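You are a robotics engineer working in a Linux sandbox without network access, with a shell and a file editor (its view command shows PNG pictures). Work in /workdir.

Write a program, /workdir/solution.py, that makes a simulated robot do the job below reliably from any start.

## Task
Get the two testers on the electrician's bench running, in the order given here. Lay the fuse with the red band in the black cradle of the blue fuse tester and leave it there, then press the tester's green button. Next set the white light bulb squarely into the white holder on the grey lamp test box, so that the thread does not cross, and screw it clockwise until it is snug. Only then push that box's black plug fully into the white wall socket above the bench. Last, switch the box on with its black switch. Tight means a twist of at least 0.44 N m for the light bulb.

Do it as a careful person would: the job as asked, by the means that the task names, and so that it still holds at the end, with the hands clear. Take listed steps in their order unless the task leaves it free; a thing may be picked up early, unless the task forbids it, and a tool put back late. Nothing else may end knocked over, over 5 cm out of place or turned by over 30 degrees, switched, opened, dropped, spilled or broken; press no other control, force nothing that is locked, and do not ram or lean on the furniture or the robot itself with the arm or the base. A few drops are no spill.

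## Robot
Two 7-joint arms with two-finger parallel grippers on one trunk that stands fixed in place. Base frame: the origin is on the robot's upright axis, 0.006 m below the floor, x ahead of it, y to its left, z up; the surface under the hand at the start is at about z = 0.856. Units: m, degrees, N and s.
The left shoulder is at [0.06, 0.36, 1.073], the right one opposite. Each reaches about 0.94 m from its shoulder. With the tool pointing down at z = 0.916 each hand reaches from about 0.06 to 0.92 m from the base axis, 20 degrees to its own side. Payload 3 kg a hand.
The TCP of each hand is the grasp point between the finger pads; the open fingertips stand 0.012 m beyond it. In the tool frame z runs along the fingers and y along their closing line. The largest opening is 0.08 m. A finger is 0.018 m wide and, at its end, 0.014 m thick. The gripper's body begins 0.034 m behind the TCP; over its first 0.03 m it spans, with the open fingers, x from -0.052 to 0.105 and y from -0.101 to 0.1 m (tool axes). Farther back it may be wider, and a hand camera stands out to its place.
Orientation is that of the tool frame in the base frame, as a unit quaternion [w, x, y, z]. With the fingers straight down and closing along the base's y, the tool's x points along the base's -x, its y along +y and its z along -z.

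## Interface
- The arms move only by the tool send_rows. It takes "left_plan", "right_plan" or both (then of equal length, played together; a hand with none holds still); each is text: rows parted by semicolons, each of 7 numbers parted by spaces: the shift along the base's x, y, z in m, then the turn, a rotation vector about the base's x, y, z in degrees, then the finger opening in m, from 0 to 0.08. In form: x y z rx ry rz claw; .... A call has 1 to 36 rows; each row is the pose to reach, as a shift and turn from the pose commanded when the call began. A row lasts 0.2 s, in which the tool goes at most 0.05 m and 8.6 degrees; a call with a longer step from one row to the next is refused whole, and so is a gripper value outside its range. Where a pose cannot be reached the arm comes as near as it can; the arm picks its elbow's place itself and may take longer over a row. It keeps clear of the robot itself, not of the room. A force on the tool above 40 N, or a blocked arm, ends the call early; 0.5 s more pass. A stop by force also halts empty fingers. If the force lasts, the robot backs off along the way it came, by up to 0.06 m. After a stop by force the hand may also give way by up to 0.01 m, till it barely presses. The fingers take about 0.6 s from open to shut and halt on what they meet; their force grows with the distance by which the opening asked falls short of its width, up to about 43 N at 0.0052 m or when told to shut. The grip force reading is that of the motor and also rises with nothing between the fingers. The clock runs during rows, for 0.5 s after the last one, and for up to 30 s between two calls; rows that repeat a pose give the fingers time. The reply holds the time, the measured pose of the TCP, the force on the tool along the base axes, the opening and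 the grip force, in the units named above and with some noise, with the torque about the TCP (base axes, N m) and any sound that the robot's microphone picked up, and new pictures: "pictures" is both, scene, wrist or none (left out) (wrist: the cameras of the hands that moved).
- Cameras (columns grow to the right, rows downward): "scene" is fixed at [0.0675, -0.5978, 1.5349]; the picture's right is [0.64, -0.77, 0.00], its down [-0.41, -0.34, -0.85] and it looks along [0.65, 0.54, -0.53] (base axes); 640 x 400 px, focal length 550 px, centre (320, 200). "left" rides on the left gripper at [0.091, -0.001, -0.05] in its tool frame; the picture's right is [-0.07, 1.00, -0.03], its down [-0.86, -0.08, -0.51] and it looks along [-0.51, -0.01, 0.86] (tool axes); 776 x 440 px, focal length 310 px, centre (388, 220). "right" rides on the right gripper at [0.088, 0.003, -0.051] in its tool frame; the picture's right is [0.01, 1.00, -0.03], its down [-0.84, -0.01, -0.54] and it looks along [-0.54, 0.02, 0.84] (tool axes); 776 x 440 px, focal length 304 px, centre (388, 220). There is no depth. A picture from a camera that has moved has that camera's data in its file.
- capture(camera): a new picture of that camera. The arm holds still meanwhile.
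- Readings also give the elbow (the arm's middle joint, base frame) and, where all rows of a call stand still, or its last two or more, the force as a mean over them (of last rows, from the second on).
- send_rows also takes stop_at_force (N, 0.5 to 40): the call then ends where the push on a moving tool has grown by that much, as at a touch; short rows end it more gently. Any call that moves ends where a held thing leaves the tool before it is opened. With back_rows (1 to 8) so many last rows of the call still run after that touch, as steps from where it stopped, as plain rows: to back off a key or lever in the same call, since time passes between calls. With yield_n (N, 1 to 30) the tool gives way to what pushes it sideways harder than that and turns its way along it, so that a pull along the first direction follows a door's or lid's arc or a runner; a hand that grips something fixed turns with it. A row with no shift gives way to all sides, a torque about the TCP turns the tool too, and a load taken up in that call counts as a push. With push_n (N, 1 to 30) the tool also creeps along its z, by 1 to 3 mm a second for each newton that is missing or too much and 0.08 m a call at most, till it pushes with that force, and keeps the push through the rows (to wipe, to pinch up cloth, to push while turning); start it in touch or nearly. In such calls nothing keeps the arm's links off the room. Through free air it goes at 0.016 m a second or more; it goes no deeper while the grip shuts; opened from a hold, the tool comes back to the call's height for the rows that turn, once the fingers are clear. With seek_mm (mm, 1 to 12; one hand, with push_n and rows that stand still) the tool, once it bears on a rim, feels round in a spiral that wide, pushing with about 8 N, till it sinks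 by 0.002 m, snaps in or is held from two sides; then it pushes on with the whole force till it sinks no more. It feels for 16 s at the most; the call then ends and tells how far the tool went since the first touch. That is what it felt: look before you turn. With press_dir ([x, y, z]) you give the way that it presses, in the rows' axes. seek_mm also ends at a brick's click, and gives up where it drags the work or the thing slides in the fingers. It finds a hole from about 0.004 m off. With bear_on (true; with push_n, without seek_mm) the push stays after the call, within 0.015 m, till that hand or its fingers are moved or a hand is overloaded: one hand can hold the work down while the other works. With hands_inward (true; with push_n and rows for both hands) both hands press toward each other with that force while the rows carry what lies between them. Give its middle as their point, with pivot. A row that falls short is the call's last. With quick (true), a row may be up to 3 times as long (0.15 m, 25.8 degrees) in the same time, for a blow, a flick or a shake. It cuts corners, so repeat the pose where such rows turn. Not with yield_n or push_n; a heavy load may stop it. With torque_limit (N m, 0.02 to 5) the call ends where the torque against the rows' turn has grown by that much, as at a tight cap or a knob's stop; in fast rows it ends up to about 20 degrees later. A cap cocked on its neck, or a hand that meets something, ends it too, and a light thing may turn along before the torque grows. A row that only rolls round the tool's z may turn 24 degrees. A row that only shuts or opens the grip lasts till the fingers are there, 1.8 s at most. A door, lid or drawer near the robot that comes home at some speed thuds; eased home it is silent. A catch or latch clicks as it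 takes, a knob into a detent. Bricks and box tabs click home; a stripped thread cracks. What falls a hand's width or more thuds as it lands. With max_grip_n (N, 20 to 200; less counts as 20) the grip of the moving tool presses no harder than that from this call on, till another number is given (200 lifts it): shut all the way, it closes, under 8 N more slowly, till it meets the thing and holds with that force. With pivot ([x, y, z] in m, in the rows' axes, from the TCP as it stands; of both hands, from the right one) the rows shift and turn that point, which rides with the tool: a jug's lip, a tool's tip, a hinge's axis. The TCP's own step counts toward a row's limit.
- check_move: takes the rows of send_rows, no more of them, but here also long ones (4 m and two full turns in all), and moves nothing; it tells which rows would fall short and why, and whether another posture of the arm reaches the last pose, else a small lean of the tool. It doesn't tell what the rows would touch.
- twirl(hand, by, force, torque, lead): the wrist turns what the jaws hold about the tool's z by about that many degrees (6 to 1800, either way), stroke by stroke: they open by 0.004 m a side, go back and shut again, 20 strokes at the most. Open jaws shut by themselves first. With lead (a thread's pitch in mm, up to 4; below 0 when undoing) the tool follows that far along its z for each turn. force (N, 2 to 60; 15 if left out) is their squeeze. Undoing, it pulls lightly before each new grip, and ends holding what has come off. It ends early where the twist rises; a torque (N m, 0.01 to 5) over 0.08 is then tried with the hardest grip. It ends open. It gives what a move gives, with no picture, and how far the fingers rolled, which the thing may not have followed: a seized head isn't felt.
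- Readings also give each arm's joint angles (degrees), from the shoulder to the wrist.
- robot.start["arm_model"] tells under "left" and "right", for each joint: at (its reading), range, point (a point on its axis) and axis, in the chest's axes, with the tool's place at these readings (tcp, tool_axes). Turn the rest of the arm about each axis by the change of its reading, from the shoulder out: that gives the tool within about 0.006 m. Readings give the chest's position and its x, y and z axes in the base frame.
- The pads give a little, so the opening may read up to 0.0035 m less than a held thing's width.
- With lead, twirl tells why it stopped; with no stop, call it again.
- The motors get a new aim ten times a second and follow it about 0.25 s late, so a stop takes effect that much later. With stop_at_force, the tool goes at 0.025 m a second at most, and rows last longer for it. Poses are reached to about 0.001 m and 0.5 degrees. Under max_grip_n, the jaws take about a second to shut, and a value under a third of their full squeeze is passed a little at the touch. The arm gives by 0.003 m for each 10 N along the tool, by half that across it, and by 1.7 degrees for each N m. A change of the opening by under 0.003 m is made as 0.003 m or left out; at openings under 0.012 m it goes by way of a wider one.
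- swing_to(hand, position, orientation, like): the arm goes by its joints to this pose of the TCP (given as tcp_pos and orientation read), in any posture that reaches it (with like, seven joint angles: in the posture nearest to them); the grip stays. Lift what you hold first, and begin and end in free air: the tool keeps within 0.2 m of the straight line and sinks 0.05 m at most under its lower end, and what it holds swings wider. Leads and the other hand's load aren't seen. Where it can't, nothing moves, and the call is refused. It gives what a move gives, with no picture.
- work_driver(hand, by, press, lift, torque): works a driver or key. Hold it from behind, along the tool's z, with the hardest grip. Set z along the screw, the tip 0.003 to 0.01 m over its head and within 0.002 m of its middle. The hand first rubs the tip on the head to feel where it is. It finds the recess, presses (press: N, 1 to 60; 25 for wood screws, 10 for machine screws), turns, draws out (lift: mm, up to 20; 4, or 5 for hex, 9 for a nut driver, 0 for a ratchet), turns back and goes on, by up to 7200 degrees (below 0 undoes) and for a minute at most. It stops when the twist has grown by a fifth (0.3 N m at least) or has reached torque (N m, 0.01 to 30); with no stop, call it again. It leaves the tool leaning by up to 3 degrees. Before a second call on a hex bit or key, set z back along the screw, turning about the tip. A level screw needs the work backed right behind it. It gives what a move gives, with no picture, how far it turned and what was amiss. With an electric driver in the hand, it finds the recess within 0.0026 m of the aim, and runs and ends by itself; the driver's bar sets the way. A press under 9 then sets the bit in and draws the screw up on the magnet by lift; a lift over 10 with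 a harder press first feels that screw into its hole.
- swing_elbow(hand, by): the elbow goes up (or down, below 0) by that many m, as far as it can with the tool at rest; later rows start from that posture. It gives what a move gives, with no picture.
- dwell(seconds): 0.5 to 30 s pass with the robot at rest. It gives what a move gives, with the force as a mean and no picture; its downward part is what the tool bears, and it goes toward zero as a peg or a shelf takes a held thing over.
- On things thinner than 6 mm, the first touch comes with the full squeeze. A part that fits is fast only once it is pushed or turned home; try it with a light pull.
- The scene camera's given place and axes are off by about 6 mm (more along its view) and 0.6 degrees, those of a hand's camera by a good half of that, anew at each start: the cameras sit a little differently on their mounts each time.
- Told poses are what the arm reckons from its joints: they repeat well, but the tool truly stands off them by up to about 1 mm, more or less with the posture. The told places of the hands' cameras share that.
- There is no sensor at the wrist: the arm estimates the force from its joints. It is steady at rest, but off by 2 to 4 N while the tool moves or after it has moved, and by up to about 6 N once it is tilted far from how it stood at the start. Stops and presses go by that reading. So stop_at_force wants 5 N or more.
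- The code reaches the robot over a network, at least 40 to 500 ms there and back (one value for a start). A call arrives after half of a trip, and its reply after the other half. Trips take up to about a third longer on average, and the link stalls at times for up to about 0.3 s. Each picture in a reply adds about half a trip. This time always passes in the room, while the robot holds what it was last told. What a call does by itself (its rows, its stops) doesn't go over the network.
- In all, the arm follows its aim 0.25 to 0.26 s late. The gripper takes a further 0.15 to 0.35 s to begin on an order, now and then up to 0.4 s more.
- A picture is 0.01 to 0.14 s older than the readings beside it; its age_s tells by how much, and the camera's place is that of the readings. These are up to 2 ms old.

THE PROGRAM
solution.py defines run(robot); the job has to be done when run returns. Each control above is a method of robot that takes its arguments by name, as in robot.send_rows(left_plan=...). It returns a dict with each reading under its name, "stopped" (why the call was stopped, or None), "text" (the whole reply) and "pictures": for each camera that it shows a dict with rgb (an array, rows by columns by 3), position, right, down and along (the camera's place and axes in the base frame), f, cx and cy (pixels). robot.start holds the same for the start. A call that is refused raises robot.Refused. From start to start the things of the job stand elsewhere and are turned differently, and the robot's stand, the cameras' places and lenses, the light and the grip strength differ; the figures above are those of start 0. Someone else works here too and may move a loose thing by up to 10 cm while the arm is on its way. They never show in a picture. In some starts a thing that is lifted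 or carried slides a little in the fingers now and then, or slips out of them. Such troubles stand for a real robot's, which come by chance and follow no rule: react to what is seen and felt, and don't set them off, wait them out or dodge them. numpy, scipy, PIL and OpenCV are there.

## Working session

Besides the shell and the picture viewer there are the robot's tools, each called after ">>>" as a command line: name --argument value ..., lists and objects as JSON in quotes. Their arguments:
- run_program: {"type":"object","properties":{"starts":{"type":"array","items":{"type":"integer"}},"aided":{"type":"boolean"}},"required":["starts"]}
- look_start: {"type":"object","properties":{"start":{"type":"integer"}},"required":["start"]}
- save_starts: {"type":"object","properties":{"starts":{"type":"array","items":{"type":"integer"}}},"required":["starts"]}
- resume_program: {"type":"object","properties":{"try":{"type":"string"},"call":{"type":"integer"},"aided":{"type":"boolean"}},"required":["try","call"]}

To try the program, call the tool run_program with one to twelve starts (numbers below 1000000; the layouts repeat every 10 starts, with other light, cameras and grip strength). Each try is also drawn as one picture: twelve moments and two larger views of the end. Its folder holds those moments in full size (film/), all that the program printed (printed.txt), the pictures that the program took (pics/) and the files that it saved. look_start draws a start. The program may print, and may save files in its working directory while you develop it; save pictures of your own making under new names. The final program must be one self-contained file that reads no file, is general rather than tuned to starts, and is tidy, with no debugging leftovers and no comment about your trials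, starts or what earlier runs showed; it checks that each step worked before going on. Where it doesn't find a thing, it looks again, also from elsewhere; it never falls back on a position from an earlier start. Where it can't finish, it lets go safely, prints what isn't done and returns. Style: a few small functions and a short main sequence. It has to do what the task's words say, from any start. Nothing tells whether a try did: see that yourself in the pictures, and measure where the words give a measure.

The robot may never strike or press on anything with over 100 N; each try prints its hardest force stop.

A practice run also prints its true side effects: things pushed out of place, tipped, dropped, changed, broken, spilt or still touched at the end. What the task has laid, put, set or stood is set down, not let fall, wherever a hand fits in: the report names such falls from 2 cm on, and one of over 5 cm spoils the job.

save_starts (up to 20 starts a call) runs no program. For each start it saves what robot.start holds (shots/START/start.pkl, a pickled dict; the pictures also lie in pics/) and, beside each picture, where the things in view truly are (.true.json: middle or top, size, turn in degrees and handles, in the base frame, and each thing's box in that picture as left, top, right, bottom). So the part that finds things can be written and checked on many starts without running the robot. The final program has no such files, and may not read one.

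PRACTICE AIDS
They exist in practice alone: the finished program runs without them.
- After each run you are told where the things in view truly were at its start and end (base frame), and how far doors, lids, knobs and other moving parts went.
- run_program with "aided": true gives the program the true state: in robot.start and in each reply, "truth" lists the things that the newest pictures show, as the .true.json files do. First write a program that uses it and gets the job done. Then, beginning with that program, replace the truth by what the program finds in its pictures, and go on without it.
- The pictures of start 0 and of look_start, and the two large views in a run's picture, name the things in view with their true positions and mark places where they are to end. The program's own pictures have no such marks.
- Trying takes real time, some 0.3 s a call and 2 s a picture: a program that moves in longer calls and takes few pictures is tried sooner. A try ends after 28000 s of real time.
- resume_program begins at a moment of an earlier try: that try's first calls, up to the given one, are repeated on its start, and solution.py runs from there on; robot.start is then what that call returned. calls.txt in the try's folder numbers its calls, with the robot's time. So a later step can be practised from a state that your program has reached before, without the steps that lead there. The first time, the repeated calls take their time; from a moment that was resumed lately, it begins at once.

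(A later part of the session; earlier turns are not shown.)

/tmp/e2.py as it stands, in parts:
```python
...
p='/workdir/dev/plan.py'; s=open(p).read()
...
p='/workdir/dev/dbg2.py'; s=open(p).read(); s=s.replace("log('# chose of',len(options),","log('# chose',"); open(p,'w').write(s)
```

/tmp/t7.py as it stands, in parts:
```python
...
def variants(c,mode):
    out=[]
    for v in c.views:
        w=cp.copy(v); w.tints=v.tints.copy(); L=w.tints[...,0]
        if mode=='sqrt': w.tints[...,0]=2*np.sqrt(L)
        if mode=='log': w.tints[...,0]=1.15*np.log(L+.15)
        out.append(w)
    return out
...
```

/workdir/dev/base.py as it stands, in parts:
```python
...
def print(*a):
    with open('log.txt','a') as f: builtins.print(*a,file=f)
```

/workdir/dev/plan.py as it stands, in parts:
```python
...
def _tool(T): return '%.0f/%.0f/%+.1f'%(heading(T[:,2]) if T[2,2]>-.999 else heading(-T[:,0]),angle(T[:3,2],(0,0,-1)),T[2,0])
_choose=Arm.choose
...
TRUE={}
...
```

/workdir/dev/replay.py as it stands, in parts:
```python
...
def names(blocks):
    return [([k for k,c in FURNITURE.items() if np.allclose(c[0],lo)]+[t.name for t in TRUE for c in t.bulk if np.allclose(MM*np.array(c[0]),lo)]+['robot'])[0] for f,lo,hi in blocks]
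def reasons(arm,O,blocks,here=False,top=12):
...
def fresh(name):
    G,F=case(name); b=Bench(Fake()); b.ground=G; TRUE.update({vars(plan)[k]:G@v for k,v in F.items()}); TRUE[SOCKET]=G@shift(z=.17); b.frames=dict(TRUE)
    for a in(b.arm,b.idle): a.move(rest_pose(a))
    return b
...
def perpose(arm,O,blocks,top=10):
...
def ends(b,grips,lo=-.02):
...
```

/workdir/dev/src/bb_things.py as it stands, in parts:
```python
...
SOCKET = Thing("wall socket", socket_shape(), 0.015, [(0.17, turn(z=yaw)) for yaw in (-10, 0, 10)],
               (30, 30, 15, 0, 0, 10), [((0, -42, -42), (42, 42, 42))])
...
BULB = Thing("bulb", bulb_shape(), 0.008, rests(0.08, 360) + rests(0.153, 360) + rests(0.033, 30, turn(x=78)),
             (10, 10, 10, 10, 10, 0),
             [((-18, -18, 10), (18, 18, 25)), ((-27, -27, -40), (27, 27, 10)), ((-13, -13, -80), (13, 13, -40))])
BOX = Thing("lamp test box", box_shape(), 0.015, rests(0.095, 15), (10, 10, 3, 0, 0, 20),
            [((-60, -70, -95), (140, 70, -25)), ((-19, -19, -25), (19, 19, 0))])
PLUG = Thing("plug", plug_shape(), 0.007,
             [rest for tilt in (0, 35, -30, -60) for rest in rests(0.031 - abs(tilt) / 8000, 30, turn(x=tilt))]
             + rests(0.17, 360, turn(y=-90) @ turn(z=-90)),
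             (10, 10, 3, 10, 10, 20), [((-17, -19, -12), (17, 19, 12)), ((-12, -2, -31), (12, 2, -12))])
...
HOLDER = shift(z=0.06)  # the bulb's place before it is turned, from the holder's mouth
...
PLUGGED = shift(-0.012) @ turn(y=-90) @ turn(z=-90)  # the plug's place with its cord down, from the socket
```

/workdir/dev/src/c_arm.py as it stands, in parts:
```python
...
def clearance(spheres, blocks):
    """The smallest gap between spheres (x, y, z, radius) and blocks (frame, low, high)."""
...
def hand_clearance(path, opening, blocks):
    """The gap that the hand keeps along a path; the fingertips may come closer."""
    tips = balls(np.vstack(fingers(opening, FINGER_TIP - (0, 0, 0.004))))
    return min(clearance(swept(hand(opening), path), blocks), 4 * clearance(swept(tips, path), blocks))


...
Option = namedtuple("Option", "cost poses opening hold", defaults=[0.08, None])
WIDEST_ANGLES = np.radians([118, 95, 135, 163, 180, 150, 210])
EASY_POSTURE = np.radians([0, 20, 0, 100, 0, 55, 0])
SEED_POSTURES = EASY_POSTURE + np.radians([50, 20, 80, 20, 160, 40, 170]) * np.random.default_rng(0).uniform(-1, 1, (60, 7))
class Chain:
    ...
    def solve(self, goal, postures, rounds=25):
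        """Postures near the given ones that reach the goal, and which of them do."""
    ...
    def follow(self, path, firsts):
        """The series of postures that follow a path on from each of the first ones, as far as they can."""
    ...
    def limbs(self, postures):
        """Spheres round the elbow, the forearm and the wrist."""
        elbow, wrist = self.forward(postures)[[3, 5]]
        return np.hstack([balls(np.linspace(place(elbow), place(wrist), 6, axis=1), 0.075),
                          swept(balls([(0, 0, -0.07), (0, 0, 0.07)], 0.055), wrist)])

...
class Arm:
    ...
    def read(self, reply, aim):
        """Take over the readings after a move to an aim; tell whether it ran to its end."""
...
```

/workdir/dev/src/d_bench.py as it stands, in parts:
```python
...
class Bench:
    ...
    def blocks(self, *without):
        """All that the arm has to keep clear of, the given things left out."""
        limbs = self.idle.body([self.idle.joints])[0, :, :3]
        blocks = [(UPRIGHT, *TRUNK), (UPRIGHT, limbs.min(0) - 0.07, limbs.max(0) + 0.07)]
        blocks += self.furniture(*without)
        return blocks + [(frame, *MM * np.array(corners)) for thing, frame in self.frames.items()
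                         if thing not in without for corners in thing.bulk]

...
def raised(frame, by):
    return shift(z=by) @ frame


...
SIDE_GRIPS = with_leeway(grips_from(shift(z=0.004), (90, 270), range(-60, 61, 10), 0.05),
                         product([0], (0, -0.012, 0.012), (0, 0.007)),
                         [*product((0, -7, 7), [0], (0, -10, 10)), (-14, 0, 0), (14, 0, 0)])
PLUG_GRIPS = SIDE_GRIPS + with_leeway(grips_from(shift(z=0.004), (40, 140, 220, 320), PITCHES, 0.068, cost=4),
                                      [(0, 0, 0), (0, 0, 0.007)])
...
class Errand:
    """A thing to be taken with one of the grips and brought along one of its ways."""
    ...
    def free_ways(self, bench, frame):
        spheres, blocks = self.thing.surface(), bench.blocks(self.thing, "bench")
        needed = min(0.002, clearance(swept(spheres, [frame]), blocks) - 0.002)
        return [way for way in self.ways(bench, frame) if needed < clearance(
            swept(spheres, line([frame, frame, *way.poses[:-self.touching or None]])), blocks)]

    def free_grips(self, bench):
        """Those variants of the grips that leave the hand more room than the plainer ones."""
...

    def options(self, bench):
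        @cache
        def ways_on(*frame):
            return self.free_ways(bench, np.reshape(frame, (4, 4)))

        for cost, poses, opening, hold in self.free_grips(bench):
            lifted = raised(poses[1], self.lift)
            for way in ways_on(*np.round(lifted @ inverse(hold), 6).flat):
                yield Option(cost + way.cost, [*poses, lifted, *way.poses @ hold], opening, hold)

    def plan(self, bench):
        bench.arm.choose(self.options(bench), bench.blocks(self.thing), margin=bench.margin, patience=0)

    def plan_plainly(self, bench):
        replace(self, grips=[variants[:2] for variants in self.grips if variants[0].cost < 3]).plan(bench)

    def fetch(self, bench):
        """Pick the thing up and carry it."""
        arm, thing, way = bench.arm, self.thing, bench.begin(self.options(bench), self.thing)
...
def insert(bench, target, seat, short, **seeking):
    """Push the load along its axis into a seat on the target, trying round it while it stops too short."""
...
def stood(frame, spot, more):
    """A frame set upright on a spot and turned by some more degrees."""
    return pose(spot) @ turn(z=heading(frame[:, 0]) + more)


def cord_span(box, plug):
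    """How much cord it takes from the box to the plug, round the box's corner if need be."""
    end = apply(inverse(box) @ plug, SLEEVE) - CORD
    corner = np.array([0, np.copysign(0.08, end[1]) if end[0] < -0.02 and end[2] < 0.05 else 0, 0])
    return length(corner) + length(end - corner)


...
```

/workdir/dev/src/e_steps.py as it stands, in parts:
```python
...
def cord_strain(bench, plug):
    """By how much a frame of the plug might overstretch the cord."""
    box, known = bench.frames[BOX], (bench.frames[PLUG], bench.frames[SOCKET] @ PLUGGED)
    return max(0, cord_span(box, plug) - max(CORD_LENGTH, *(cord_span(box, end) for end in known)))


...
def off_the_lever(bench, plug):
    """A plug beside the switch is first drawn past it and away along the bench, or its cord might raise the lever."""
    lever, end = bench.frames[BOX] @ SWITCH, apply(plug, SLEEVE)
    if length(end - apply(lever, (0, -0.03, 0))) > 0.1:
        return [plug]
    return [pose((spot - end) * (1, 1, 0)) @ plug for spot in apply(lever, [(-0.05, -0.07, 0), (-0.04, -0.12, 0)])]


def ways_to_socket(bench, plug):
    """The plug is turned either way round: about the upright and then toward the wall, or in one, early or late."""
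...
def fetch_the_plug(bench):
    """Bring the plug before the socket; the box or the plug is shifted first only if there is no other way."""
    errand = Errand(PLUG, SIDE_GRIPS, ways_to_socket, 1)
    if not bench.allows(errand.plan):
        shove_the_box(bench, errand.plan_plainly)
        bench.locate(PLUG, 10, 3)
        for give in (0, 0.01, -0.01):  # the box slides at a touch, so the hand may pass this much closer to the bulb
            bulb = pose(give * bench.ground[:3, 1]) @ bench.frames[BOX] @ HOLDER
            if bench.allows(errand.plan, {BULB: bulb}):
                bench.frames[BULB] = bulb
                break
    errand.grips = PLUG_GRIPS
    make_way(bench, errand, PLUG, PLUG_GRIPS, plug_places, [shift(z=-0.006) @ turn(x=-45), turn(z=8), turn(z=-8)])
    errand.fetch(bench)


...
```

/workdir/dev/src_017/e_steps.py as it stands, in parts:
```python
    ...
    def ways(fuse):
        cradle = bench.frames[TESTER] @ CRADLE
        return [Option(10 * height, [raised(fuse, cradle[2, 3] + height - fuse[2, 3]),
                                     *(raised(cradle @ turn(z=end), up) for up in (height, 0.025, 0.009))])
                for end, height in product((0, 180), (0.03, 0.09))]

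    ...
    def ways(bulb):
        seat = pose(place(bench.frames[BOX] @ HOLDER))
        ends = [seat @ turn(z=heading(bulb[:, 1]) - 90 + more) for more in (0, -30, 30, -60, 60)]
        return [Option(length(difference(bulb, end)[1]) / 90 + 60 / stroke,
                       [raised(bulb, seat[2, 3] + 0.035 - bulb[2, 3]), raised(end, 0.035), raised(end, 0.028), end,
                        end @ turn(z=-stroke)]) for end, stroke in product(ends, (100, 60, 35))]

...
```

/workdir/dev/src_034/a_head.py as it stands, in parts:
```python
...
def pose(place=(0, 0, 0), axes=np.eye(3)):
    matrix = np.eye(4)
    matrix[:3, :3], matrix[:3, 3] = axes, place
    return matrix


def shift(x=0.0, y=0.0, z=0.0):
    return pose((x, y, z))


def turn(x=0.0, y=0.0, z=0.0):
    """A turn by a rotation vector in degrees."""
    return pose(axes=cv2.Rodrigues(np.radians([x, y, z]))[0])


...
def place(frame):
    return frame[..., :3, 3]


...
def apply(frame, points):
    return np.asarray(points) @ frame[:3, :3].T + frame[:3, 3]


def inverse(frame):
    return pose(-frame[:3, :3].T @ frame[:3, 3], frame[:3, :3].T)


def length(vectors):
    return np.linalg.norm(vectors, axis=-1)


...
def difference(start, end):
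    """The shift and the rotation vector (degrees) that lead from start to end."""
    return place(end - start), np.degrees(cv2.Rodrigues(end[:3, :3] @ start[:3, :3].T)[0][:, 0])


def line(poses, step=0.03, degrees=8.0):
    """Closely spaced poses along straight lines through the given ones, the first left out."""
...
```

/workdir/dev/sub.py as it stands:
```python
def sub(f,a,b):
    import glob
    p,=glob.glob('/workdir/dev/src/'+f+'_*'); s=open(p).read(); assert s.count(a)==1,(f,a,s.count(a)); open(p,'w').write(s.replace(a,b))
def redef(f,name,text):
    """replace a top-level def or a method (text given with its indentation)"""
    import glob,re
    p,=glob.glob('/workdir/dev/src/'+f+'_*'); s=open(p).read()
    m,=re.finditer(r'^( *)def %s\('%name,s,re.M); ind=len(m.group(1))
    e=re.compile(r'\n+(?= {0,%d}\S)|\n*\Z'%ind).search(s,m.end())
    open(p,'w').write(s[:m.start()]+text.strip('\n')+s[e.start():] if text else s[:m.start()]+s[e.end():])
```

```bash
cd /workdir && cat > dev/ways.py <<'EOF'
"""compare way generators: python3 dev/ways.py cases"""
import sys; sys.path.insert(0,'/workdir/dev')
from replay import *
def scattered(bench, plug):
    home, firsts, random = bench.frames[SOCKET] @ PLUGGED, off_the_lever(bench, plug), np.random.default_rng(0)
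    near, seat = home @ shift(z=0.028), home @ shift(z=0.005)
    move, spin = difference(firsts[-1], near)
    for back in (0, 0, 360) * 40:
        asides = random.uniform((-0.12, -0.06, 0.02), (0, 0.06, 0.08), (3, 3)) * [[1], [1], [0.5]] @ bench.ground[:3, :3].T
        spins = np.outer([0, random.uniform(0.1, 0.7), random.uniform(0.6, 1)], spin * (1 - back / length(spin)))
        spins[1:] += random.normal(0, 15, (2, 3))
        stops = [pose(place(firsts[-1]) + part * move + aside, (turn(*turned) @ plug)[:3, :3]) for part, aside, turned in zip((0, 0.5, 1), asides, spins)]
        strain = max(cord_strain(bench, stop) for stop in stops)
        yield Option(abs(length(spin) - back) / 180 + 3 * length(asides).sum() + 60 * strain, [*firsts, *stops, near, seat])
def ideal(b,grips):
    e=Errand(PLUG,grips,None,1); bl=b.blocks(PLUG); home=b.frames[SOCKET]@PLUGGED; n=0
    for g in e.free_grips(b):
        P=(g.poses[0],home@shift(z=.005)@g.hold,home@shift(z=.028)@g.hold)
        if hand_clearance(P,g.opening,bl)>.003:
            for T in P:
                S,ok=b.arm.chain.solve(T,SEED_POSTURES)
                if not any(clearance(b.arm.chain.limbs([s]),bl)>.006 for s in S[ok]): break
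            else: n+=1
            if n>=3: break
    return n
if __name__=='__main__':
  for name in sys.argv[1:]:
    b=fresh(name.rstrip('t')); b.frames[BULB]=b.frames[BOX]@HOLDER; out=[]
    if name[-1]=='t': P=b.frames[PLUG]; b.frames[PLUG]=stood(P,place(P),0)@shift(z=-.006)@turn(x=-45)
    for G in (SIDE_GRIPS,PLUG_GRIPS):
        n=ideal(b,G); out.append('| ideal %d'%n)
        for W in (ways_to_socket,scattered) if n else ():
            t=time.time(); e=Errand(PLUG,G,W,1); bl=b.blocks(PLUG)
            try: o,q=plan._choose(b.arm,e.options(b),bl); out.append('c%.1f %s gap %.0f/%.0f'%(o.cost,plan._tool(o.poses[-1]),1000*hand_clearance(line(o.poses),o.opening,bl),1000*clearance(b.arm.chain.limbs(q),bl)))
            except Blocked: out.append('NONE')
            out.append('%.0fs;'%(time.time()-t))
        if n and 'NONE' not in out: break
    print(name,*out,flush=True)
EOF
printf '%s\n' 0 1 2 3 4 5 6 7 9 0t 1t 2t 3t 4t 5t 6t 7t 9t r{1..14} | xargs -P2 -n4 python3 dev/ways.py
```

```text
4 | ideal 0 | ideal 3 NONE 1s; NONE 6s;
0 | ideal 3 c1.7 7/60/-0.9 gap 32/61 4s; c2.1 7/60/-0.9 gap 32/61 5s;
5 | ideal 3 c1.6 -4/70/+0.9 gap 7/70 4s; c1.9 -4/110/-0.9 gap 8/41 6s;
1 | ideal 2 NONE 1s; NONE 3s; | ideal 3 NONE 2s; NONE 5s;
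2 | ideal 0 | ideal 1 c5.0 10/77/+0.6 gap 8/16 2s; c5.7 10/77/+0.6 gap 8/17 3s;
6 | ideal 0 | ideal 3 c8.4 31/114/+0.5 gap 4/31 3s; c6.1 31/114/+0.5 gap 9/32 5s;
7 | ideal 0 | ideal 0
3 | ideal 3 c4.1 -3/60/+0.9 gap 8/34 3s; c4.5 -3/60/+0.9 gap 8/36 4s;
3t | ideal 3 c3.8 -3/80/-1.0 gap 6/40 1s; c4.2 -3/80/-1.0 gap 6/40 2s;
4t | ideal 0 | ideal 0
9 | ideal 3 c3.1 6/40/-0.6 gap 14/33 5s; c3.4 6/40/-0.6 gap 14/40 6s;
5t | ideal 3 c3.5 -4/110/-0.9 gap 8/37 3s; c3.2 -4/110/-0.9 gap 8/41 4s;
6t | ideal 0 | ideal 0
0t | ideal 3 c1.5 7/110/+0.9 gap 13/10 2s; c2.0 7/110/+0.9 gap 13/17 3s;
1t | ideal 0 | ideal 0
2t | ideal 0 | ideal 0
7t | ideal 0 | ideal 0
r3 | ideal 3 c3.8 -6/40/-0.6 gap 10/42 3s; c3.5 -6/40/-0.6 gap 10/35 3s;
r4 | ideal 0 | ideal 1 c8.2 -18/109/+0.6 gap 3/52 1s; c8.3 -18/109/+0.6 gap 3/58 1s;
r5 | ideal 3 c1.8 4/60/+0.9 gap 26/37 3s; c1.8 4/70/+0.9 gap 36/73 4s;
r6 | ideal 0 | ideal 3 c12.1 16/77/+0.6 gap 13/34 2s; c6.6 24/71/+0.6 gap 11/37 2s;
r7 | ideal 3 c5.4 2/50/-0.8 gap 15/19 2s; c3.4 2/50/-0.8 gap 10/15 2s;
9t | ideal 3 NONE 5s; c2.9 6/100/-1.0 gap 10/20 8s; | ideal 3 NONE 5s; c2.9 6/100/-1.0 gap 10/20 8s;
r1 | ideal 0 | ideal 0
r2 | ideal 3 c2.9 -3/50/-0.8 gap 9/51 3s; c2.1 -3/60/+0.9 gap 8/68 4s;
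r8 | ideal 2 NONE 2s; c1.3 -2/100/-1.0 gap 22/76 2s; | ideal 3 c4.8 13/103/+0.6 gap 5/70 3s; c1.3 -2/100/-1.0 gap 22/76 3s;
r9 | ideal 3 c3.4 5/60/-0.9 gap 21/43 4s; c1.7 5/110/+0.9 gap 18/21 5s;
r11 | ideal 3 c3.5 -5/110/-0.9 gap 11/32 6s; c2.5 -5/110/-0.9 gap 11/28 6s;
r12 | ideal 3 NONE 4s; c1.6 -3/110/-0.9 gap 15/36 4s; | ideal 3 c4.9 12/103/-0.6 gap 5/46 5s; c1.6 -3/110/-0.9 gap 15/36 4s;
r13 | ideal 3 c2.0 5/60/+0.9 gap 18/49 2s; c2.1 5/60/+0.9 gap 17/55 3s;
r10 | ideal 3 NONE 5s; c1.5 6/110/-0.9 gap 21/31 7s; | ideal 3 c5.0 -9/103/+0.6 gap 16/48 7s; c1.5 6/110/-0.9 gap 21/31 9s;
r14 | ideal 3 c3.2 5/60/+0.9 gap 13/72 1s; c2.4 5/60/+0.9 gap 13/73 2s;
```

```bash
cd /workdir && cat > /tmp/y5.py <<'EOF'
import sys; sys.path.insert(0,'/workdir/dev')
from ways import *
np.set_printoptions(suppress=True,linewidth=150)
plan.WIDEST_ANGLES[:]=np.radians([170,99,170,163,180,180,210])
b=fresh(sys.argv[1]); b.frames[BULB]=b.frames[BOX]@HOLDER; bl=b.blocks(PLUG)
for W in (ways_to_socket,scattered):
    try:
        o,q=plan._choose(b.arm,Errand(PLUG,PLUG_GRIPS,W,1).options(b),bl); print(o.cost,plan._tool(o.poses[1]),plan._tool(o.poses[-1])); print(np.degrees([q[0],q[-1],q.min(0),q.max(0)]).round())
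    except Blocked: print('none')
home=b.frames[SOCKET]@PLUGGED
for g in Errand(PLUG,PLUG_GRIPS,None,1).free_grips(b):
    P=(g.poses[0],home@shift(z=.005)@g.hold,home@shift(z=.028)@g.hold)
    if hand_clearance(P,g.opening,bl)>.003:
        print(plan._tool(P[0]),plan._tool(P[1]))
        for T in P[:2]:
            S,ok=b.arm.chain.solve(T,SEED_POSTURES); S=np.degrees([s for s in S[ok] if clearance(b.arm.chain.limbs([s]),bl)>.006]).reshape(-1,7); print('   q5,q6,q7',S[np.argsort(S[:,4])][::max(1,len(S)//6),4:].round().astype(int).tolist())
EOF
python3 /tmp/y5.py 4 > /tmp/o6 & python3 /tmp/y5.py 1; wait; cat /tmp/o6
```

```text
none
none
9/21/+0.3 -2/110/+0.9
   q5,q6,q7 [[-70, 49, -172], [-12, 27, -201], [67, 47, 116], [67, 47, 116], [67, 47, 116], [67, 47, 116], [74, 52, 114]]
   q5,q6,q7 [[-161, 69, 29], [-160, 69, 30], [-154, 65, 37], [157, 67, -27], [158, 67, -25], [159, 68, -23]]
-7/24/+0.3 -2/110/+0.9
   q5,q6,q7 [[-77, 48, -164], [-34, 26, -183], [1, 22, -205], [76, 47, 116], [76, 47, 116], [76, 47, 116], [76, 47, 116]]
   q5,q6,q7 [[-161, 69, 29], [-160, 69, 30], [-154, 65, 37], [157, 67, -27], [158, 67, -25], [159, 68, -23]]
-21/40/-0.6 -35/114/-0.5
   q5,q6,q7 [[-103, 48, 86], [-86, 29, 88], [-64, 13, 81], [-28, 4, 57], [4, 2, 32], [35, 5, 7], [66, 15, -13]]
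   q5,q6,q7 [[-161, 92, -159], [-160, 92, -158], [-152, 89, -152], [-136, 78, -140], [-125, 68, -133], [-118, 61, -129]]
-21/40/-0.6 -35/114/-0.5
   q5,q6,q7 [[-103, 48, 85], [-85, 29, 87], [-62, 14, 79], [-28, 5, 57], [8, 3, 28], [32, 5, 9], [65, 15, -12]]
   q5,q6,q7 [[-161, 93, -158], [-159, 93, -157], [-152, 90, -152], [-136, 79, -139], [-125, 69, -132], [-118, 61, -128]]
none
none
21/23/-0.3 -19/71/+0.6
   q5,q6,q7 [[-65, 56, 50], [-49, 50, 47], [-19, 43, 36], [8, 42, 25], [18, 43, 21], [35, 46, 15], [67, 57, 7]]
   q5,q6,q7 [[-130, 38, -130], [-125, 33, -126], [-120, 29, -122], [-110, 21, -117], [-105, 17, -115], [-98, 12, -113], [-84, 4, -112], [-72, -1, -116], [25, -9, -202]]
6/30/-0.4 -28/66/+0.5
   q5,q6,q7 [[-77, 45, 64], [-61, 38, 60], [-26, 27, 47], [5, 25, 30], [20, 26, 22], [39, 30, 13], [60, 37, 5]]
   q5,q6,q7 [[-121, 50, -141], [-117, 46, -140], [-108, 40, -137], [-98, 33, -135], [-84, 26, -135], [-77, 22, -136], [-73, 20, -137], [-60, 15, -141]]
-2/39/-0.6 -37/61/+0.4
   q5,q6,q7 [[-95, 41, 79], [-75, 29, 78], [-45, 17, 67], [-4, 11, 41], [20, 12, 25], [39, 15, 14], [78, 30, -1]]
   q5,q6,q7 [[-114, 61, -148], [-106, 56, -146], [-95, 49, -145], [-91, 47, -145], [-72, 37, -146], [-68, 35, -147], [-59, 31, -150], [-49, 27, -153], [12, 20, -185]]
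```

```bash
cd /workdir && cat > /tmp/y6.py <<'EOF'
import sys; sys.path.insert(0,'/workdir/dev')
from replay import *
np.set_printoptions(suppress=True,linewidth=150)
b=fresh(sys.argv[1]); b.frames[BULB]=b.frames[BOX]@HOLDER; TRUE[BULB]=b.frames[BULB]; bl=b.blocks(PLUG)
src=open('/workdir/dev/ways.py').read(); src=src[src.index('def scattered'):src.index('def ideal')]
for sig in (15,45):
    exec(src.replace('normal(0, 15,','normal(0, %d,'%sig))
    O=[o for o in Errand(PLUG,PLUG_GRIPS,scattered,1).options(b) if hand_clearance(o.poses[-2:],o.opening,bl)>.003]; print(sig,len(O))
    reasons(b.arm,O,bl)
EOF
python3 /tmp/y6.py 4 > /tmp/o6 & python3 /tmp/y6.py 1; wait; cat /tmp/o6
```

```text
15 480
  9/21/+0.3>-2/110/+0.9 {'lost6': 27, 'lost7': 14, 'lost5': 5, 'hand wall socket 3': 2, 'hand socket plates 1': 1}
  -7/24/+0.3>-2/110/+0.9 {'lost6': 26, 'lost7': 12, 'lost5': 8, 'hand drawer cabinet -2': 2, 'hand wall socket 0': 2}
  -21/40/-0.6>-35/114/-0.5 {'lost6': 54, 'lost5': 38, 'lost7': 20, 'hand socket plates -4': 2, 'hand lamp test box 0': 1}
45 480
  -7/24/+0.3>-2/110/+0.9 {'lost7': 9, 'lost6': 4, 'lost5': 3, 'hand drawer cabinet -2': 1, 'OK 1/1 limb drawer cabinet 9 gap 8': 1}
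  9/21/+0.3>-2/110/+0.9 {'lost7': 10, 'lost5': 3, 'hand drawer cabinet 1': 1, 'hand wall socket -1': 1, 'hand wall socket 1': 1}
  -21/40/-0.6>-35/114/-0.5 {'lost6': 14, 'lost5': 12, 'lost7': 10, 'hand drawer cabinet -4': 2, 'hand socket plates 1': 1}
15 357
  21/23/-0.3>-19/71/+0.6 {'lost8': 45, 'lost6': 17, 'lost7': 5, 'lost5': 2, 'hand drawer cabinet 2': 2}
  6/30/-0.4>-28/66/+0.5 {'lost7': 40, 'lost6': 22, 'hand drawer cabinet 3': 2, 'hand drawer cabinet 2': 2, 'hand wall socket 2': 2}
  -2/39/-0.6>-37/61/+0.4 {'lost7': 34, 'lost6': 19, 'hand drawer cabinet -3': 5, 'hand drawer cabinet -1': 2, 'hand drawer cabinet 1': 1}
45 360
  6/30/-0.4>-28/66/+0.5 {'lost6': 13, 'lost5': 10, 'lost7': 9, 'hand drawer cabinet 2': 2, 'hand drawer cabinet 3': 1}
  -2/39/-0.6>-37/61/+0.4 {'lost6': 12, 'lost5': 10, 'lost7': 4, 'hand drawer cabinet -4': 2, 'hand parts bin -3': 1}
  21/23/-0.3>-19/71/+0.6 {'lost6': 12, 'lost5': 10, 'lost8': 9, 'lost7': 3, 'hand drawer cabinet 2': 3}
```

```bash
cd /workdir && cat > /tmp/e1.py <<'EOF'
import sys; sys.path.insert(0,'/workdir/dev')
from sub import *
redef('e','ways_to_socket','''def ways_to_socket(bench, plug):
    """Ways through scattered places before the wall, along which the plug is turned either way round."""
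    firsts, random = off_the_lever(bench, plug), np.random.default_rng(0)
    near, seat = (bench.frames[SOCKET] @ PLUGGED @ shift(z=out) for out in (0.028, 0.005))
    spin, straight = difference(plug, near)[1], np.linspace(place(firsts[-1]), place(near), 3)
    for whole in [spin, spin, spin * (1 - 360 / length(spin))] * 40:
        asides = random.uniform((-0.12, -0.06, 0.02), (0, 0.06, 0.1), (3, 3)) * [[1], [1], [0.5]]
        spins = [(0, 0, 0), *random.normal(np.outer(random.uniform((0, 0.5), (0.7, 1)), whole), 18)]
        stops = [pose(spot, (turn(*by) @ plug)[:3, :3]) for spot, by in zip(straight + asides, spins)]
        strain = max(cord_strain(bench, stop) for stop in stops)
        yield Option(length(whole) / 180 + 3 * length(asides).sum() + 60 * strain, [*firsts, *stops, near, seat])
''')
EOF
python3 /tmp/e1.py; cat > /tmp/y7.py <<'EOF'
import sys; sys.path.insert(0,'/workdir/dev')
from replay import *
b=fresh(sys.argv[1]); b.frames[BULB]=pose(float(sys.argv[2])*b.ground[:3,1])@b.frames[BOX]@HOLDER; TRUE[BULB]=b.frames[BULB]; bl=b.blocks(PLUG)
ends(b,PLUG_GRIPS,-.01)
O=[o for o in Errand(PLUG,SIDE_GRIPS,ways_to_socket,1).options(b) if hand_clearance(o.poses[-2:],o.opening,bl)>.0]; print(len(O))
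reasons(b.arm,O,bl); perpose(b.arm,O,bl,3)
EOF
python3 /tmp/y7.py 18 .012 > /tmp/o6 & python3 /tmp/y7.py 8 .012; wait; cat /tmp/o6
```

```text
   12/41/+0.6 -2/50/-0.8 ['9 lamp t / 27 lamp t', '11 bulb / 28 bulb', '7 bulb / 50 bulb']
147
  12/41/+0.6>-2/50/-0.8 {'hand bulb 1': 1, 'no 0/11 limb bulb -59 gap 4': 1}
  23/40/+0.6>-2/50/-0.8 {'hand bulb 1': 1, 'hand bulb 3': 1}
  c5.9 12/41/+0.6>-2/50/-0.8 limbs 47 28 ['7', '9', '12', '12', '15', '4', '4bulb', '7']
  c4.3 23/40/+0.6>-2/50/-0.8 limbs 30 28 ['5', '5', '10', '10', '19', '3bulb', '3bulb', '7']
   12/41/+0.6 -2/50/-0.8 ['9 lamp t / 64 lamp t', '11 bulb / 106 bulb', '7 bulb / 104 bulb']
147
  12/41/+0.6>-2/50/-0.8 {'hand bulb 1': 1, 'no 0/11 limb bulb -63 gap 4': 1}
  23/40/+0.6>-2/50/-0.8 {'hand bulb 1': 1, 'hand bulb 3': 1}
  c5.9 12/41/+0.6>-2/50/-0.8 limbs 49 106 ['7', '9', '12', '12', '15', '4', '4bulb', '7']
  c4.3 23/40/+0.6>-2/50/-0.8 limbs 32 106 ['5', '5', '10', '10', '19', '3bulb', '3bulb', '7']
```

```bash
cd /workdir && cat > /tmp/e1.py <<'EOF'
import sys; sys.path.insert(0,'/workdir/dev')
from sub import *
redef('d','options','''    def options(self, bench):
        ways = self.free_ways(bench, raised(bench.frames[self.thing], self.lift))
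        for (cost, poses, opening, hold), way in product(self.free_grips(bench), ways):
            yield Option(cost + way.cost, [*poses, raised(poses[1], self.lift), *way.poses @ hold], opening, hold)
''')
redef('d','plan_plainly','''    def plan_plainly(self, bench):
        """Plan with a few plain grips and ways only."""
        grips = [variants[:2] for variants in self.grips if variants[0].cost < 3]
        replace(self, grips=grips, ways=lambda *where: islice(self.ways(*where), 36)).plan(bench)
''')
redef('e','ways_to_socket','''def ways_to_socket(bench, plug):
    """Ways through scattered places before the wall, along which the plug is turned either way round."""
    firsts, random = off_the_lever(bench, plug), np.random.default_rng(0)
    near, seat = (bench.frames[SOCKET] @ PLUGGED @ shift(z=out) for out in (0.028, 0.005))
    spin, straight = difference(plug, near)[1], np.linspace(place(raised(firsts[-1], 0.02)), place(near), 3)
    for whole in [spin, spin * (1 - 360 / length(spin))] * 200:
        asides = random.random((3, 3)) ** (2, 1, 1) * (-0.12, 0.12, 0.13) - (0, 0.06, 0)
        spins = [(0, 0, 0), *random.normal(np.outer(random.uniform((0, 0.6), (0.7, 1)), whole), 15)]
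        stops = [pose(spot, (turn(*by) @ plug)[:3, :3]) for spot, by in zip(straight + asides, spins)]
        strain = max(cord_strain(bench, stop) for stop in stops)
        yield Option(length(whole) / 180 + 3 * length(asides).sum() + 60 * strain, [*firsts, *stops, near, seat])
''')
EOF
python3 /tmp/e1.py; time (python3 /tmp/y7.py 18 .012 > /tmp/o6 & python3 /tmp/y7.py 8 .012; wait; cat /tmp/o6)
```

```text
   12/41/+0.6 -2/50/-0.8 ['9 lamp t / 27 lamp t', '11 bulb / 28 bulb', '7 bulb / 50 bulb']
680
  12/41/+0.6>-2/50/-0.8 {'no 0/11 limb bulb -61 gap 6': 2, 'hand drawer cabinet -1': 2, 'hand bulb -5': 2, 'hand bulb 2': 1, 'no 0/11 limb bulb -61 gap 4': 1}
  23/40/+0.6>-2/50/-0.8 {'no 0/13 limb bulb -62 gap 5': 3, 'hand drawer cabinet -1': 2, 'hand bulb -5': 2, 'hand bulb 2': 1, 'no 0/13 limb bulb -62 gap 4': 1}
  c6.0 12/41/+0.6>-2/50/-0.8 limbs 47 28 ['7', '9', '10', '10', '12', '37', '7', '7']
  c4.5 23/40/+0.6>-2/50/-0.8 limbs 30 28 ['5', '5', '10', '10', '6', '16', '7', '7']
   12/41/+0.6 -2/50/-0.8 ['9 lamp t / 64 lamp t', '11 bulb / 106 bulb', '7 bulb / 104 bulb']
680
  12/41/+0.6>-2/50/-0.8 {'no 0/9 limb bulb -63 gap 6': 2, 'hand drawer cabinet -1': 2, 'hand bulb -5': 2, 'hand bulb 2': 1, 'no 0/9 limb bulb -63 gap 4': 1}
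  23/40/+0.6>-2/50/-0.8 {'no 0/12 limb bulb -65 gap 5': 3, 'hand drawer cabinet -1': 2, 'hand bulb -5': 2, 'hand bulb 2': 1, 'no 0/12 limb bulb -65 gap 4': 1}
  c6.0 12/41/+0.6>-2/50/-0.8 limbs 49 106 ['7', '9', '10', '10', '12', '37', '7', '7']
  c4.5 23/40/+0.6>-2/50/-0.8 limbs 32 106 ['5', '5', '10', '10', '6', '16', '7', '7']
real	0m9.541s
user	0m17.219s
sys	0m1.179s
```

```bash
cd /workdir && cat > /tmp/x7.py <<'EOF'
import sys; sys.path.insert(0,'/workdir/dev')
from replay import *
np.set_printoptions(suppress=True,linewidth=150)
r=np.random.default_rng(1)
b=fresh(sys.argv[1]); B=b.frames[BOX]
b.frames[BULB]=pose(.012*b.ground[:3,1])@B@HOLDER; e=Errand(PLUG,PLUG_GRIPS,ways_to_socket,1); bl=b.blocks(PLUG); N=names(bl)
g=[g for g in e.free_grips(b) if plan._tool(g.poses[1]).startswith('12/41')][-1]
home=b.frames[SOCKET]@PLUGGED; lifted=raised(g.poses[1],.012); plug=lifted@inverse(g.hold); spin=difference(plug,home)[1]; print(spin)
seeds=EASY_POSTURE + np.radians([80, 40, 110, 20, 160, 40, 170]) * r.uniform(-1, 1, (400, 7))
for T in (home@shift(z=.028)@g.hold,lifted):
    S,ok=b.arm.chain.solve(T,seeds); S=np.array([s for s in S[ok] if clearance(b.arm.chain.limbs([s]),bl)>.003]); S=S[np.argsort(S[:,4])][::max(1,len(S)//10)]; print(np.c_[np.degrees(S),[1000*clearance(b.arm.chain.limbs([s]),bl) for s in S]][::2].round())
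def ev(x,back,v=0):
    P=[lifted]+[pose(apply(b.ground,v[:3]),(turn(*spin*v[3]*5*(1-back/length(spin)))@plug)[:3,:3])@g.hold for v in x]+[home@shift(z=.028)@g.hold]
    path=line(P); h=hand_clearance(path,.05,bl); Q=b.arm.chain.follow(path,S); c=[clearance(b.arm.chain.limbs(q),bl)/2 for q in Q]
    if v: print(np.degrees(Q[np.argmax(c)][[0,-1]]).round(),h,max(c))
    return min(h,.27-max(cord_span(B,p@inverse(g.hold)) for p in path),max(c,default=-1))
for back in (0,360):
    x=np.array([[-.13,.18,.08,0],[-.12,.1,.22,0],[-.05,0,.22,.2]]); best=ev(x,back); print(back,best)
    if best<-.5: continue
    for i in range(400):
        y=x+r.normal(0,.02,x.shape)*(r.random(x.shape)<.3); v=ev(y,back)
        if v>best: x,best=y,v
    print(best,x.round(3)); ev(x,back,1)
EOF
python3 /tmp/x7.py 18 > /tmp/o6 & python3 /tmp/x7.py 8; wait; cat /tmp/o6
```

```text
[-109.8066  -11.8846  104.4011]
[[ -64.   92.   94.   90. -119.   51.   37.   45.]
 [ -42.   46.   38.   89.  -69.    9.   42.   47.]
 [ -27.   39.   19.   94.  -36.   -0.   20.   33.]
 [ -17.   37.   12.   96.    0.   -2.   -9.   19.]
 [  -4.   37.    0.   92.   44.    1.  -45.   11.]
 [  47.   91.  -94.   91.  127.   59.  -51.   12.]]
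[[ 24.  56. -23.  73.  59.  18. 116.  24.]
 [ 24.  56. -23.  73.  59.  18. 116.  24.]
 [ 24.  56. -23.  73.  59.  18. 116.  24.]
 [ 31.  60. -35.  72.  72.  23. 112.  31.]
 [ 40.  68. -52.  71.  88.  33. 109.  35.]
 [ 49.  92. -86.  73. 119.  54. 115.  26.]]
0 -0.012752119202946905
0.006584147375653292 [[-0.093  0.177  0.055  0.031]
 [-0.147  0.12   0.196  0.014]
 [-0.101  0.038  0.219  0.233]]
[[ 24.  56. -23.  73.  59.  18. 116.]
 [-12.  37.   8.  95.  22.  -1. -28.]] 0.006584147375653292 0.006753368679831208
360 -0.012752119202946905
0.006243601595111357 [[-0.136  0.271  0.087 -0.024]
 [-0.185  0.042  0.231 -0.063]
 [-0.08  -0.087  0.248  0.186]]
[[ 24.  56. -23.  73.  59.  18. 116.]
 [  2.  37.  -6.  91.  55.   4. -53.]] 0.006584147375653292 0.006243601595111357
[-109.8066  -11.8846  104.4011]
[[ -17.   28.   -0.   94. -125.  -14.  116.  104.]
 [ -72.   47.   66.  109. -103.   18.   63.   64.]
 [ -48.   30.   35.  107.  -93.   -1.   71.   71.]
 [ -23.   25.    5.  113.  -61.  -12.   48.   51.]
 [ -28.   23.   19.  121.   -6.  -12.   -5.   20.]
 [ -32.   25.   31.  118.   36.  -12.  -46.   11.]]
[[  11.   50.  -17.   69. -136.  -26.  -59.    3.]
 [   7.   38.    6.  103.   47.   -3.  111.   32.]
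 [  18.   39.   -7.   99.   69.    3.   96.   56.]
 [  43.   46.  -38.   98.   91.   18.   90.   59.]
 [-115.  -75.  105.  100.  115.   48.   99.   52.]
 [  68.   91.  -86.  102.  125.   59.  106.   41.]]
0 -0.012752119202946905
0.006584147375653403 [[-0.159  0.184  0.045  0.028]
 [-0.129  0.092  0.199  0.   ]
 [-0.1    0.001  0.226  0.211]]
[[  5.  38.   7. 104.  42.  -4. 116.]
 [-30.  24.  25. 120.  14. -12. -24.]] 0.006584147375653403 0.007231099034061883
360 -0.012752119202946905
0.00658414737565758 [[-0.142  0.185  0.142 -0.031]
 [-0.166  0.04   0.205 -0.02 ]
 [-0.01  -0.107  0.246  0.2  ]]
[[  43.   46.  -38.   98.   91.   18.   90.]
 [ 114.  -40. -123.  108. -100.   12.   66.]] 0.00658414737565758 0.009474145139654732
```

```bash
cd /workdir && cat > /tmp/x8.py <<'EOF'
import sys; sys.path.insert(0,'/workdir/dev')
from replay import *
np.set_printoptions(suppress=True,linewidth=150)
r=np.random.default_rng(1)
b=fresh(sys.argv[1]); B=b.frames[BOX]
b.frames[BULB]=pose(.012*b.ground[:3,1])@B@HOLDER; e=Errand(PLUG,PLUG_GRIPS,ways_to_socket,1); bl=b.blocks(PLUG); N=names(bl)
g=[g for g in e.free_grips(b) if plan._tool(g.poses[1]).startswith('12/41')][-1]
home=b.frames[SOCKET]@PLUGGED; lifted=raised(g.poses[1],.012); plug=raised(b.frames[PLUG],.012); near=home@shift(z=.028)
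spin, straight = difference(plug, near)[1], np.linspace(place(raised(plug, 0.02)), place(near), 3)
S,ok=b.arm.chain.solve(g.poses[0],SEED_POSTURES); S=np.array([s for s in S[ok] if clearance(b.arm.chain.limbs([s]),bl)>.003]); print(len(S))
X=[];nh=0
for i in range(20000):
    a=r.uniform((-.14,-.06,0),(0,.06,.13),(3,3)); f=r.uniform((-.1,.5),(.8,1.2))
    P=[g.poses[0],g.poses[1],lifted]+[pose(s,(turn(*spin*k)@plug)[:3,:3])@g.hold for s,k in zip(straight+a,(0,*f))]+[near@g.hold]
    if hand_clearance(P,.05,bl)<.003: continue
    path=line(P)
    if hand_clearance(path,.05,bl)<.003: continue
    nh+=1
    if any(clearance(b.arm.chain.limbs(q),bl)>.006 for q in b.arm.chain.follow(path,S)): X.append(np.r_[a.flat,f])
print(nh,len(X)); print(np.percentile(X,(10,50,90),axis=0).round(2))
EOF
time (python3 /tmp/x8.py 18 > /tmp/o6 & python3 /tmp/x8.py 8; wait; cat /tmp/o6)
```

```text
27
164 51
[[-0.13 -0.03  0.01 -0.14 -0.05  0.07 -0.1  -0.05  0.05  0.04  0.9 ]
 [-0.1   0.02  0.05 -0.12 -0.    0.09 -0.07 -0.03  0.09  0.31  1.05]
 [-0.08  0.05  0.09 -0.09  0.05  0.12 -0.01  0.01  0.12  0.59  1.16]]
28
164 11
[[-0.13 -0.04  0.01 -0.13 -0.04  0.06 -0.05 -0.05  0.05  0.16  0.87]
 [-0.09  0.03  0.03 -0.11  0.01  0.09 -0.03 -0.04  0.09  0.59  0.97]
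 [-0.07  0.05  0.11 -0.06  0.05  0.12 -0.01  0.04  0.1   0.71  1.18]]
real	0m32.865s
user	0m51.496s
sys	0m12.508s
```

```bash
cd /workdir && cat > /tmp/e1.py <<'EOF'
import sys; sys.path.insert(0,'/workdir/dev')
from sub import *
redef('e','ways_to_socket','''def ways_to_socket(bench, plug):
    """Ways that stray ever farther from an arch before the wall. The plug is turned either way round on them."""
    firsts, random = off_the_lever(bench, plug), np.random.default_rng(0)
    near, seat = (bench.frames[SOCKET] @ PLUGGED @ shift(z=out) for out in (0.028, 0.005))
    spin, straight = difference(plug, near)[1], np.linspace(place(raised(firsts[-1], 0.01)), place(near), 3)
    for scatter, whole in product(np.linspace(0.4, 1.5, 150), (spin, spin * (1 - 360 / length(spin)))):
        arch = random.normal([(-0.08, 0, 0.04), (-0.1, 0, 0.08), (-0.04, 0, 0.06)], 0.035 * scatter).clip((-1, -1, 0))
        spins = [(0, 0, 0), *random.normal(np.outer(random.normal((0.4, 0.95), 0.2 * scatter), whole), 12 * scatter)]
        stops = [pose(spot, (turn(*by) @ plug)[:3, :3]) for spot, by in zip(straight + arch, spins)]
        strain = max(cord_strain(bench, stop) for stop in stops)
        yield Option(length(whole) / 180 + 3 * length(arch).sum() + 60 * strain, [*firsts, *stops, near, seat])
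''')
sub('e','(0, 0.01, -0.01)','(0, 0.012, -0.012)')
EOF
python3 /tmp/e1.py; (python3 /tmp/y7.py 18 .012 > /tmp/o6 & python3 /tmp/y7.py 8 .012; wait; cat /tmp/o6) | grep OK;  printf '%s\n' 0 1 2 3 4 5 6 9 0t 3t 5t 9t r{2..14} | xargs -P2 -n4 python3 dev/ways.py
```

```text
0 | ideal 3 c2.3 7/60/-0.9 gap 27/61 9s; c2.1 7/60/-0.9 gap 32/61 3s;
4 | ideal 0 | ideal 3 c11.4 -37/61/+0.4 gap 3/40 12s; NONE 6s;
1 | ideal 2 NONE 1s; NONE 0s; | ideal 3 NONE 6s; NONE 3s;
2 | ideal 0 | ideal 1 c5.8 10/77/+0.6 gap 8/16 3s; c5.7 10/77/+0.6 gap 8/17 2s;
5 | ideal 3 c3.2 -4/70/+0.9 gap 16/66 6s; c1.9 -4/110/-0.9 gap 8/41 4s;
6 | ideal 0 | ideal 3 c6.7 31/114/+0.5 gap 8/31 4s; c6.1 31/114/+0.5 gap 9/32 2s;
3 | ideal 3 c5.0 -3/60/+0.9 gap 8/34 4s; c4.4 -3/60/+0.9 gap 8/39 2s;
0t | ideal 3 c3.1 7/110/+0.9 gap 17/12 6s; c2.0 7/110/+0.9 gap 13/17 2s;
9 | ideal 3 c3.6 6/40/-0.6 gap 5/40 6s; c3.3 6/40/-0.6 gap 5/35 3s;
3t | ideal 3 c5.2 -3/80/-1.0 gap 6/42 2s; c4.2 -3/80/-1.0 gap 6/40 2s;
5t | ideal 3 c5.5 -4/100/-1.0 gap 6/15 3s; c4.1 -4/100/-1.0 gap 6/15 2s;
r2 | ideal 3 c2.5 -3/60/+0.9 gap 8/66 6s; c2.1 -3/60/+0.9 gap 8/68 2s;
r3 | ideal 3 c2.8 -6/40/-0.6 gap 4/37 4s; c2.7 -6/40/-0.6 gap 4/64 2s;
r4 | ideal 0 | ideal 1 c7.2 -18/109/+0.6 gap 3/18 2s; c8.3 -18/109/+0.6 gap 3/58 1s;
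r5 | ideal 3 c1.9 4/70/+0.9 gap 36/71 5s; c1.8 4/70/+0.9 gap 36/73 3s;
9t | ideal 3 NONE 7s; NONE 3s; | ideal 3 NONE 7s; NONE 3s;
r6 | ideal 0 | ideal 3 c5.9 16/77/+0.6 gap 13/34 4s; c6.6 24/71/+0.6 gap 11/37 1s;
r10 | ideal 3 c1.5 6/110/-0.9 gap 21/37 9s; c1.5 6/110/-0.9 gap 21/31 5s;
r7 | ideal 3 NONE 2s; NONE 1s; | ideal 3 c7.9 -31/66/+0.5 gap 13/37 4s; c7.8 -31/66/+0.5 gap 13/16 3s;
r8 | ideal 2 c1.6 -2/100/-1.0 gap 22/76 3s; c1.3 -2/100/-1.0 gap 22/76 2s;
r11 | ideal 3 c3.6 -5/110/-0.9 gap 11/42 8s; c2.6 -5/110/+0.9 gap 11/39 4s;
r9 | ideal 3 c3.7 5/110/+0.9 gap 21/22 6s; c1.7 5/110/+0.9 gap 18/21 3s;
r12 | ideal 3 c1.9 -3/110/-0.9 gap 15/28 3s; c1.6 -3/110/-0.9 gap 15/36 2s;
r14 | ideal 3 c2.9 5/60/+0.9 gap 13/88 4s; c2.4 5/60/+0.9 gap 13/73 2s;
r13 | ideal 3 c2.5 5/60/+0.9 gap 18/73 4s; c2.1 5/60/+0.9 gap 17/55 2s;
```

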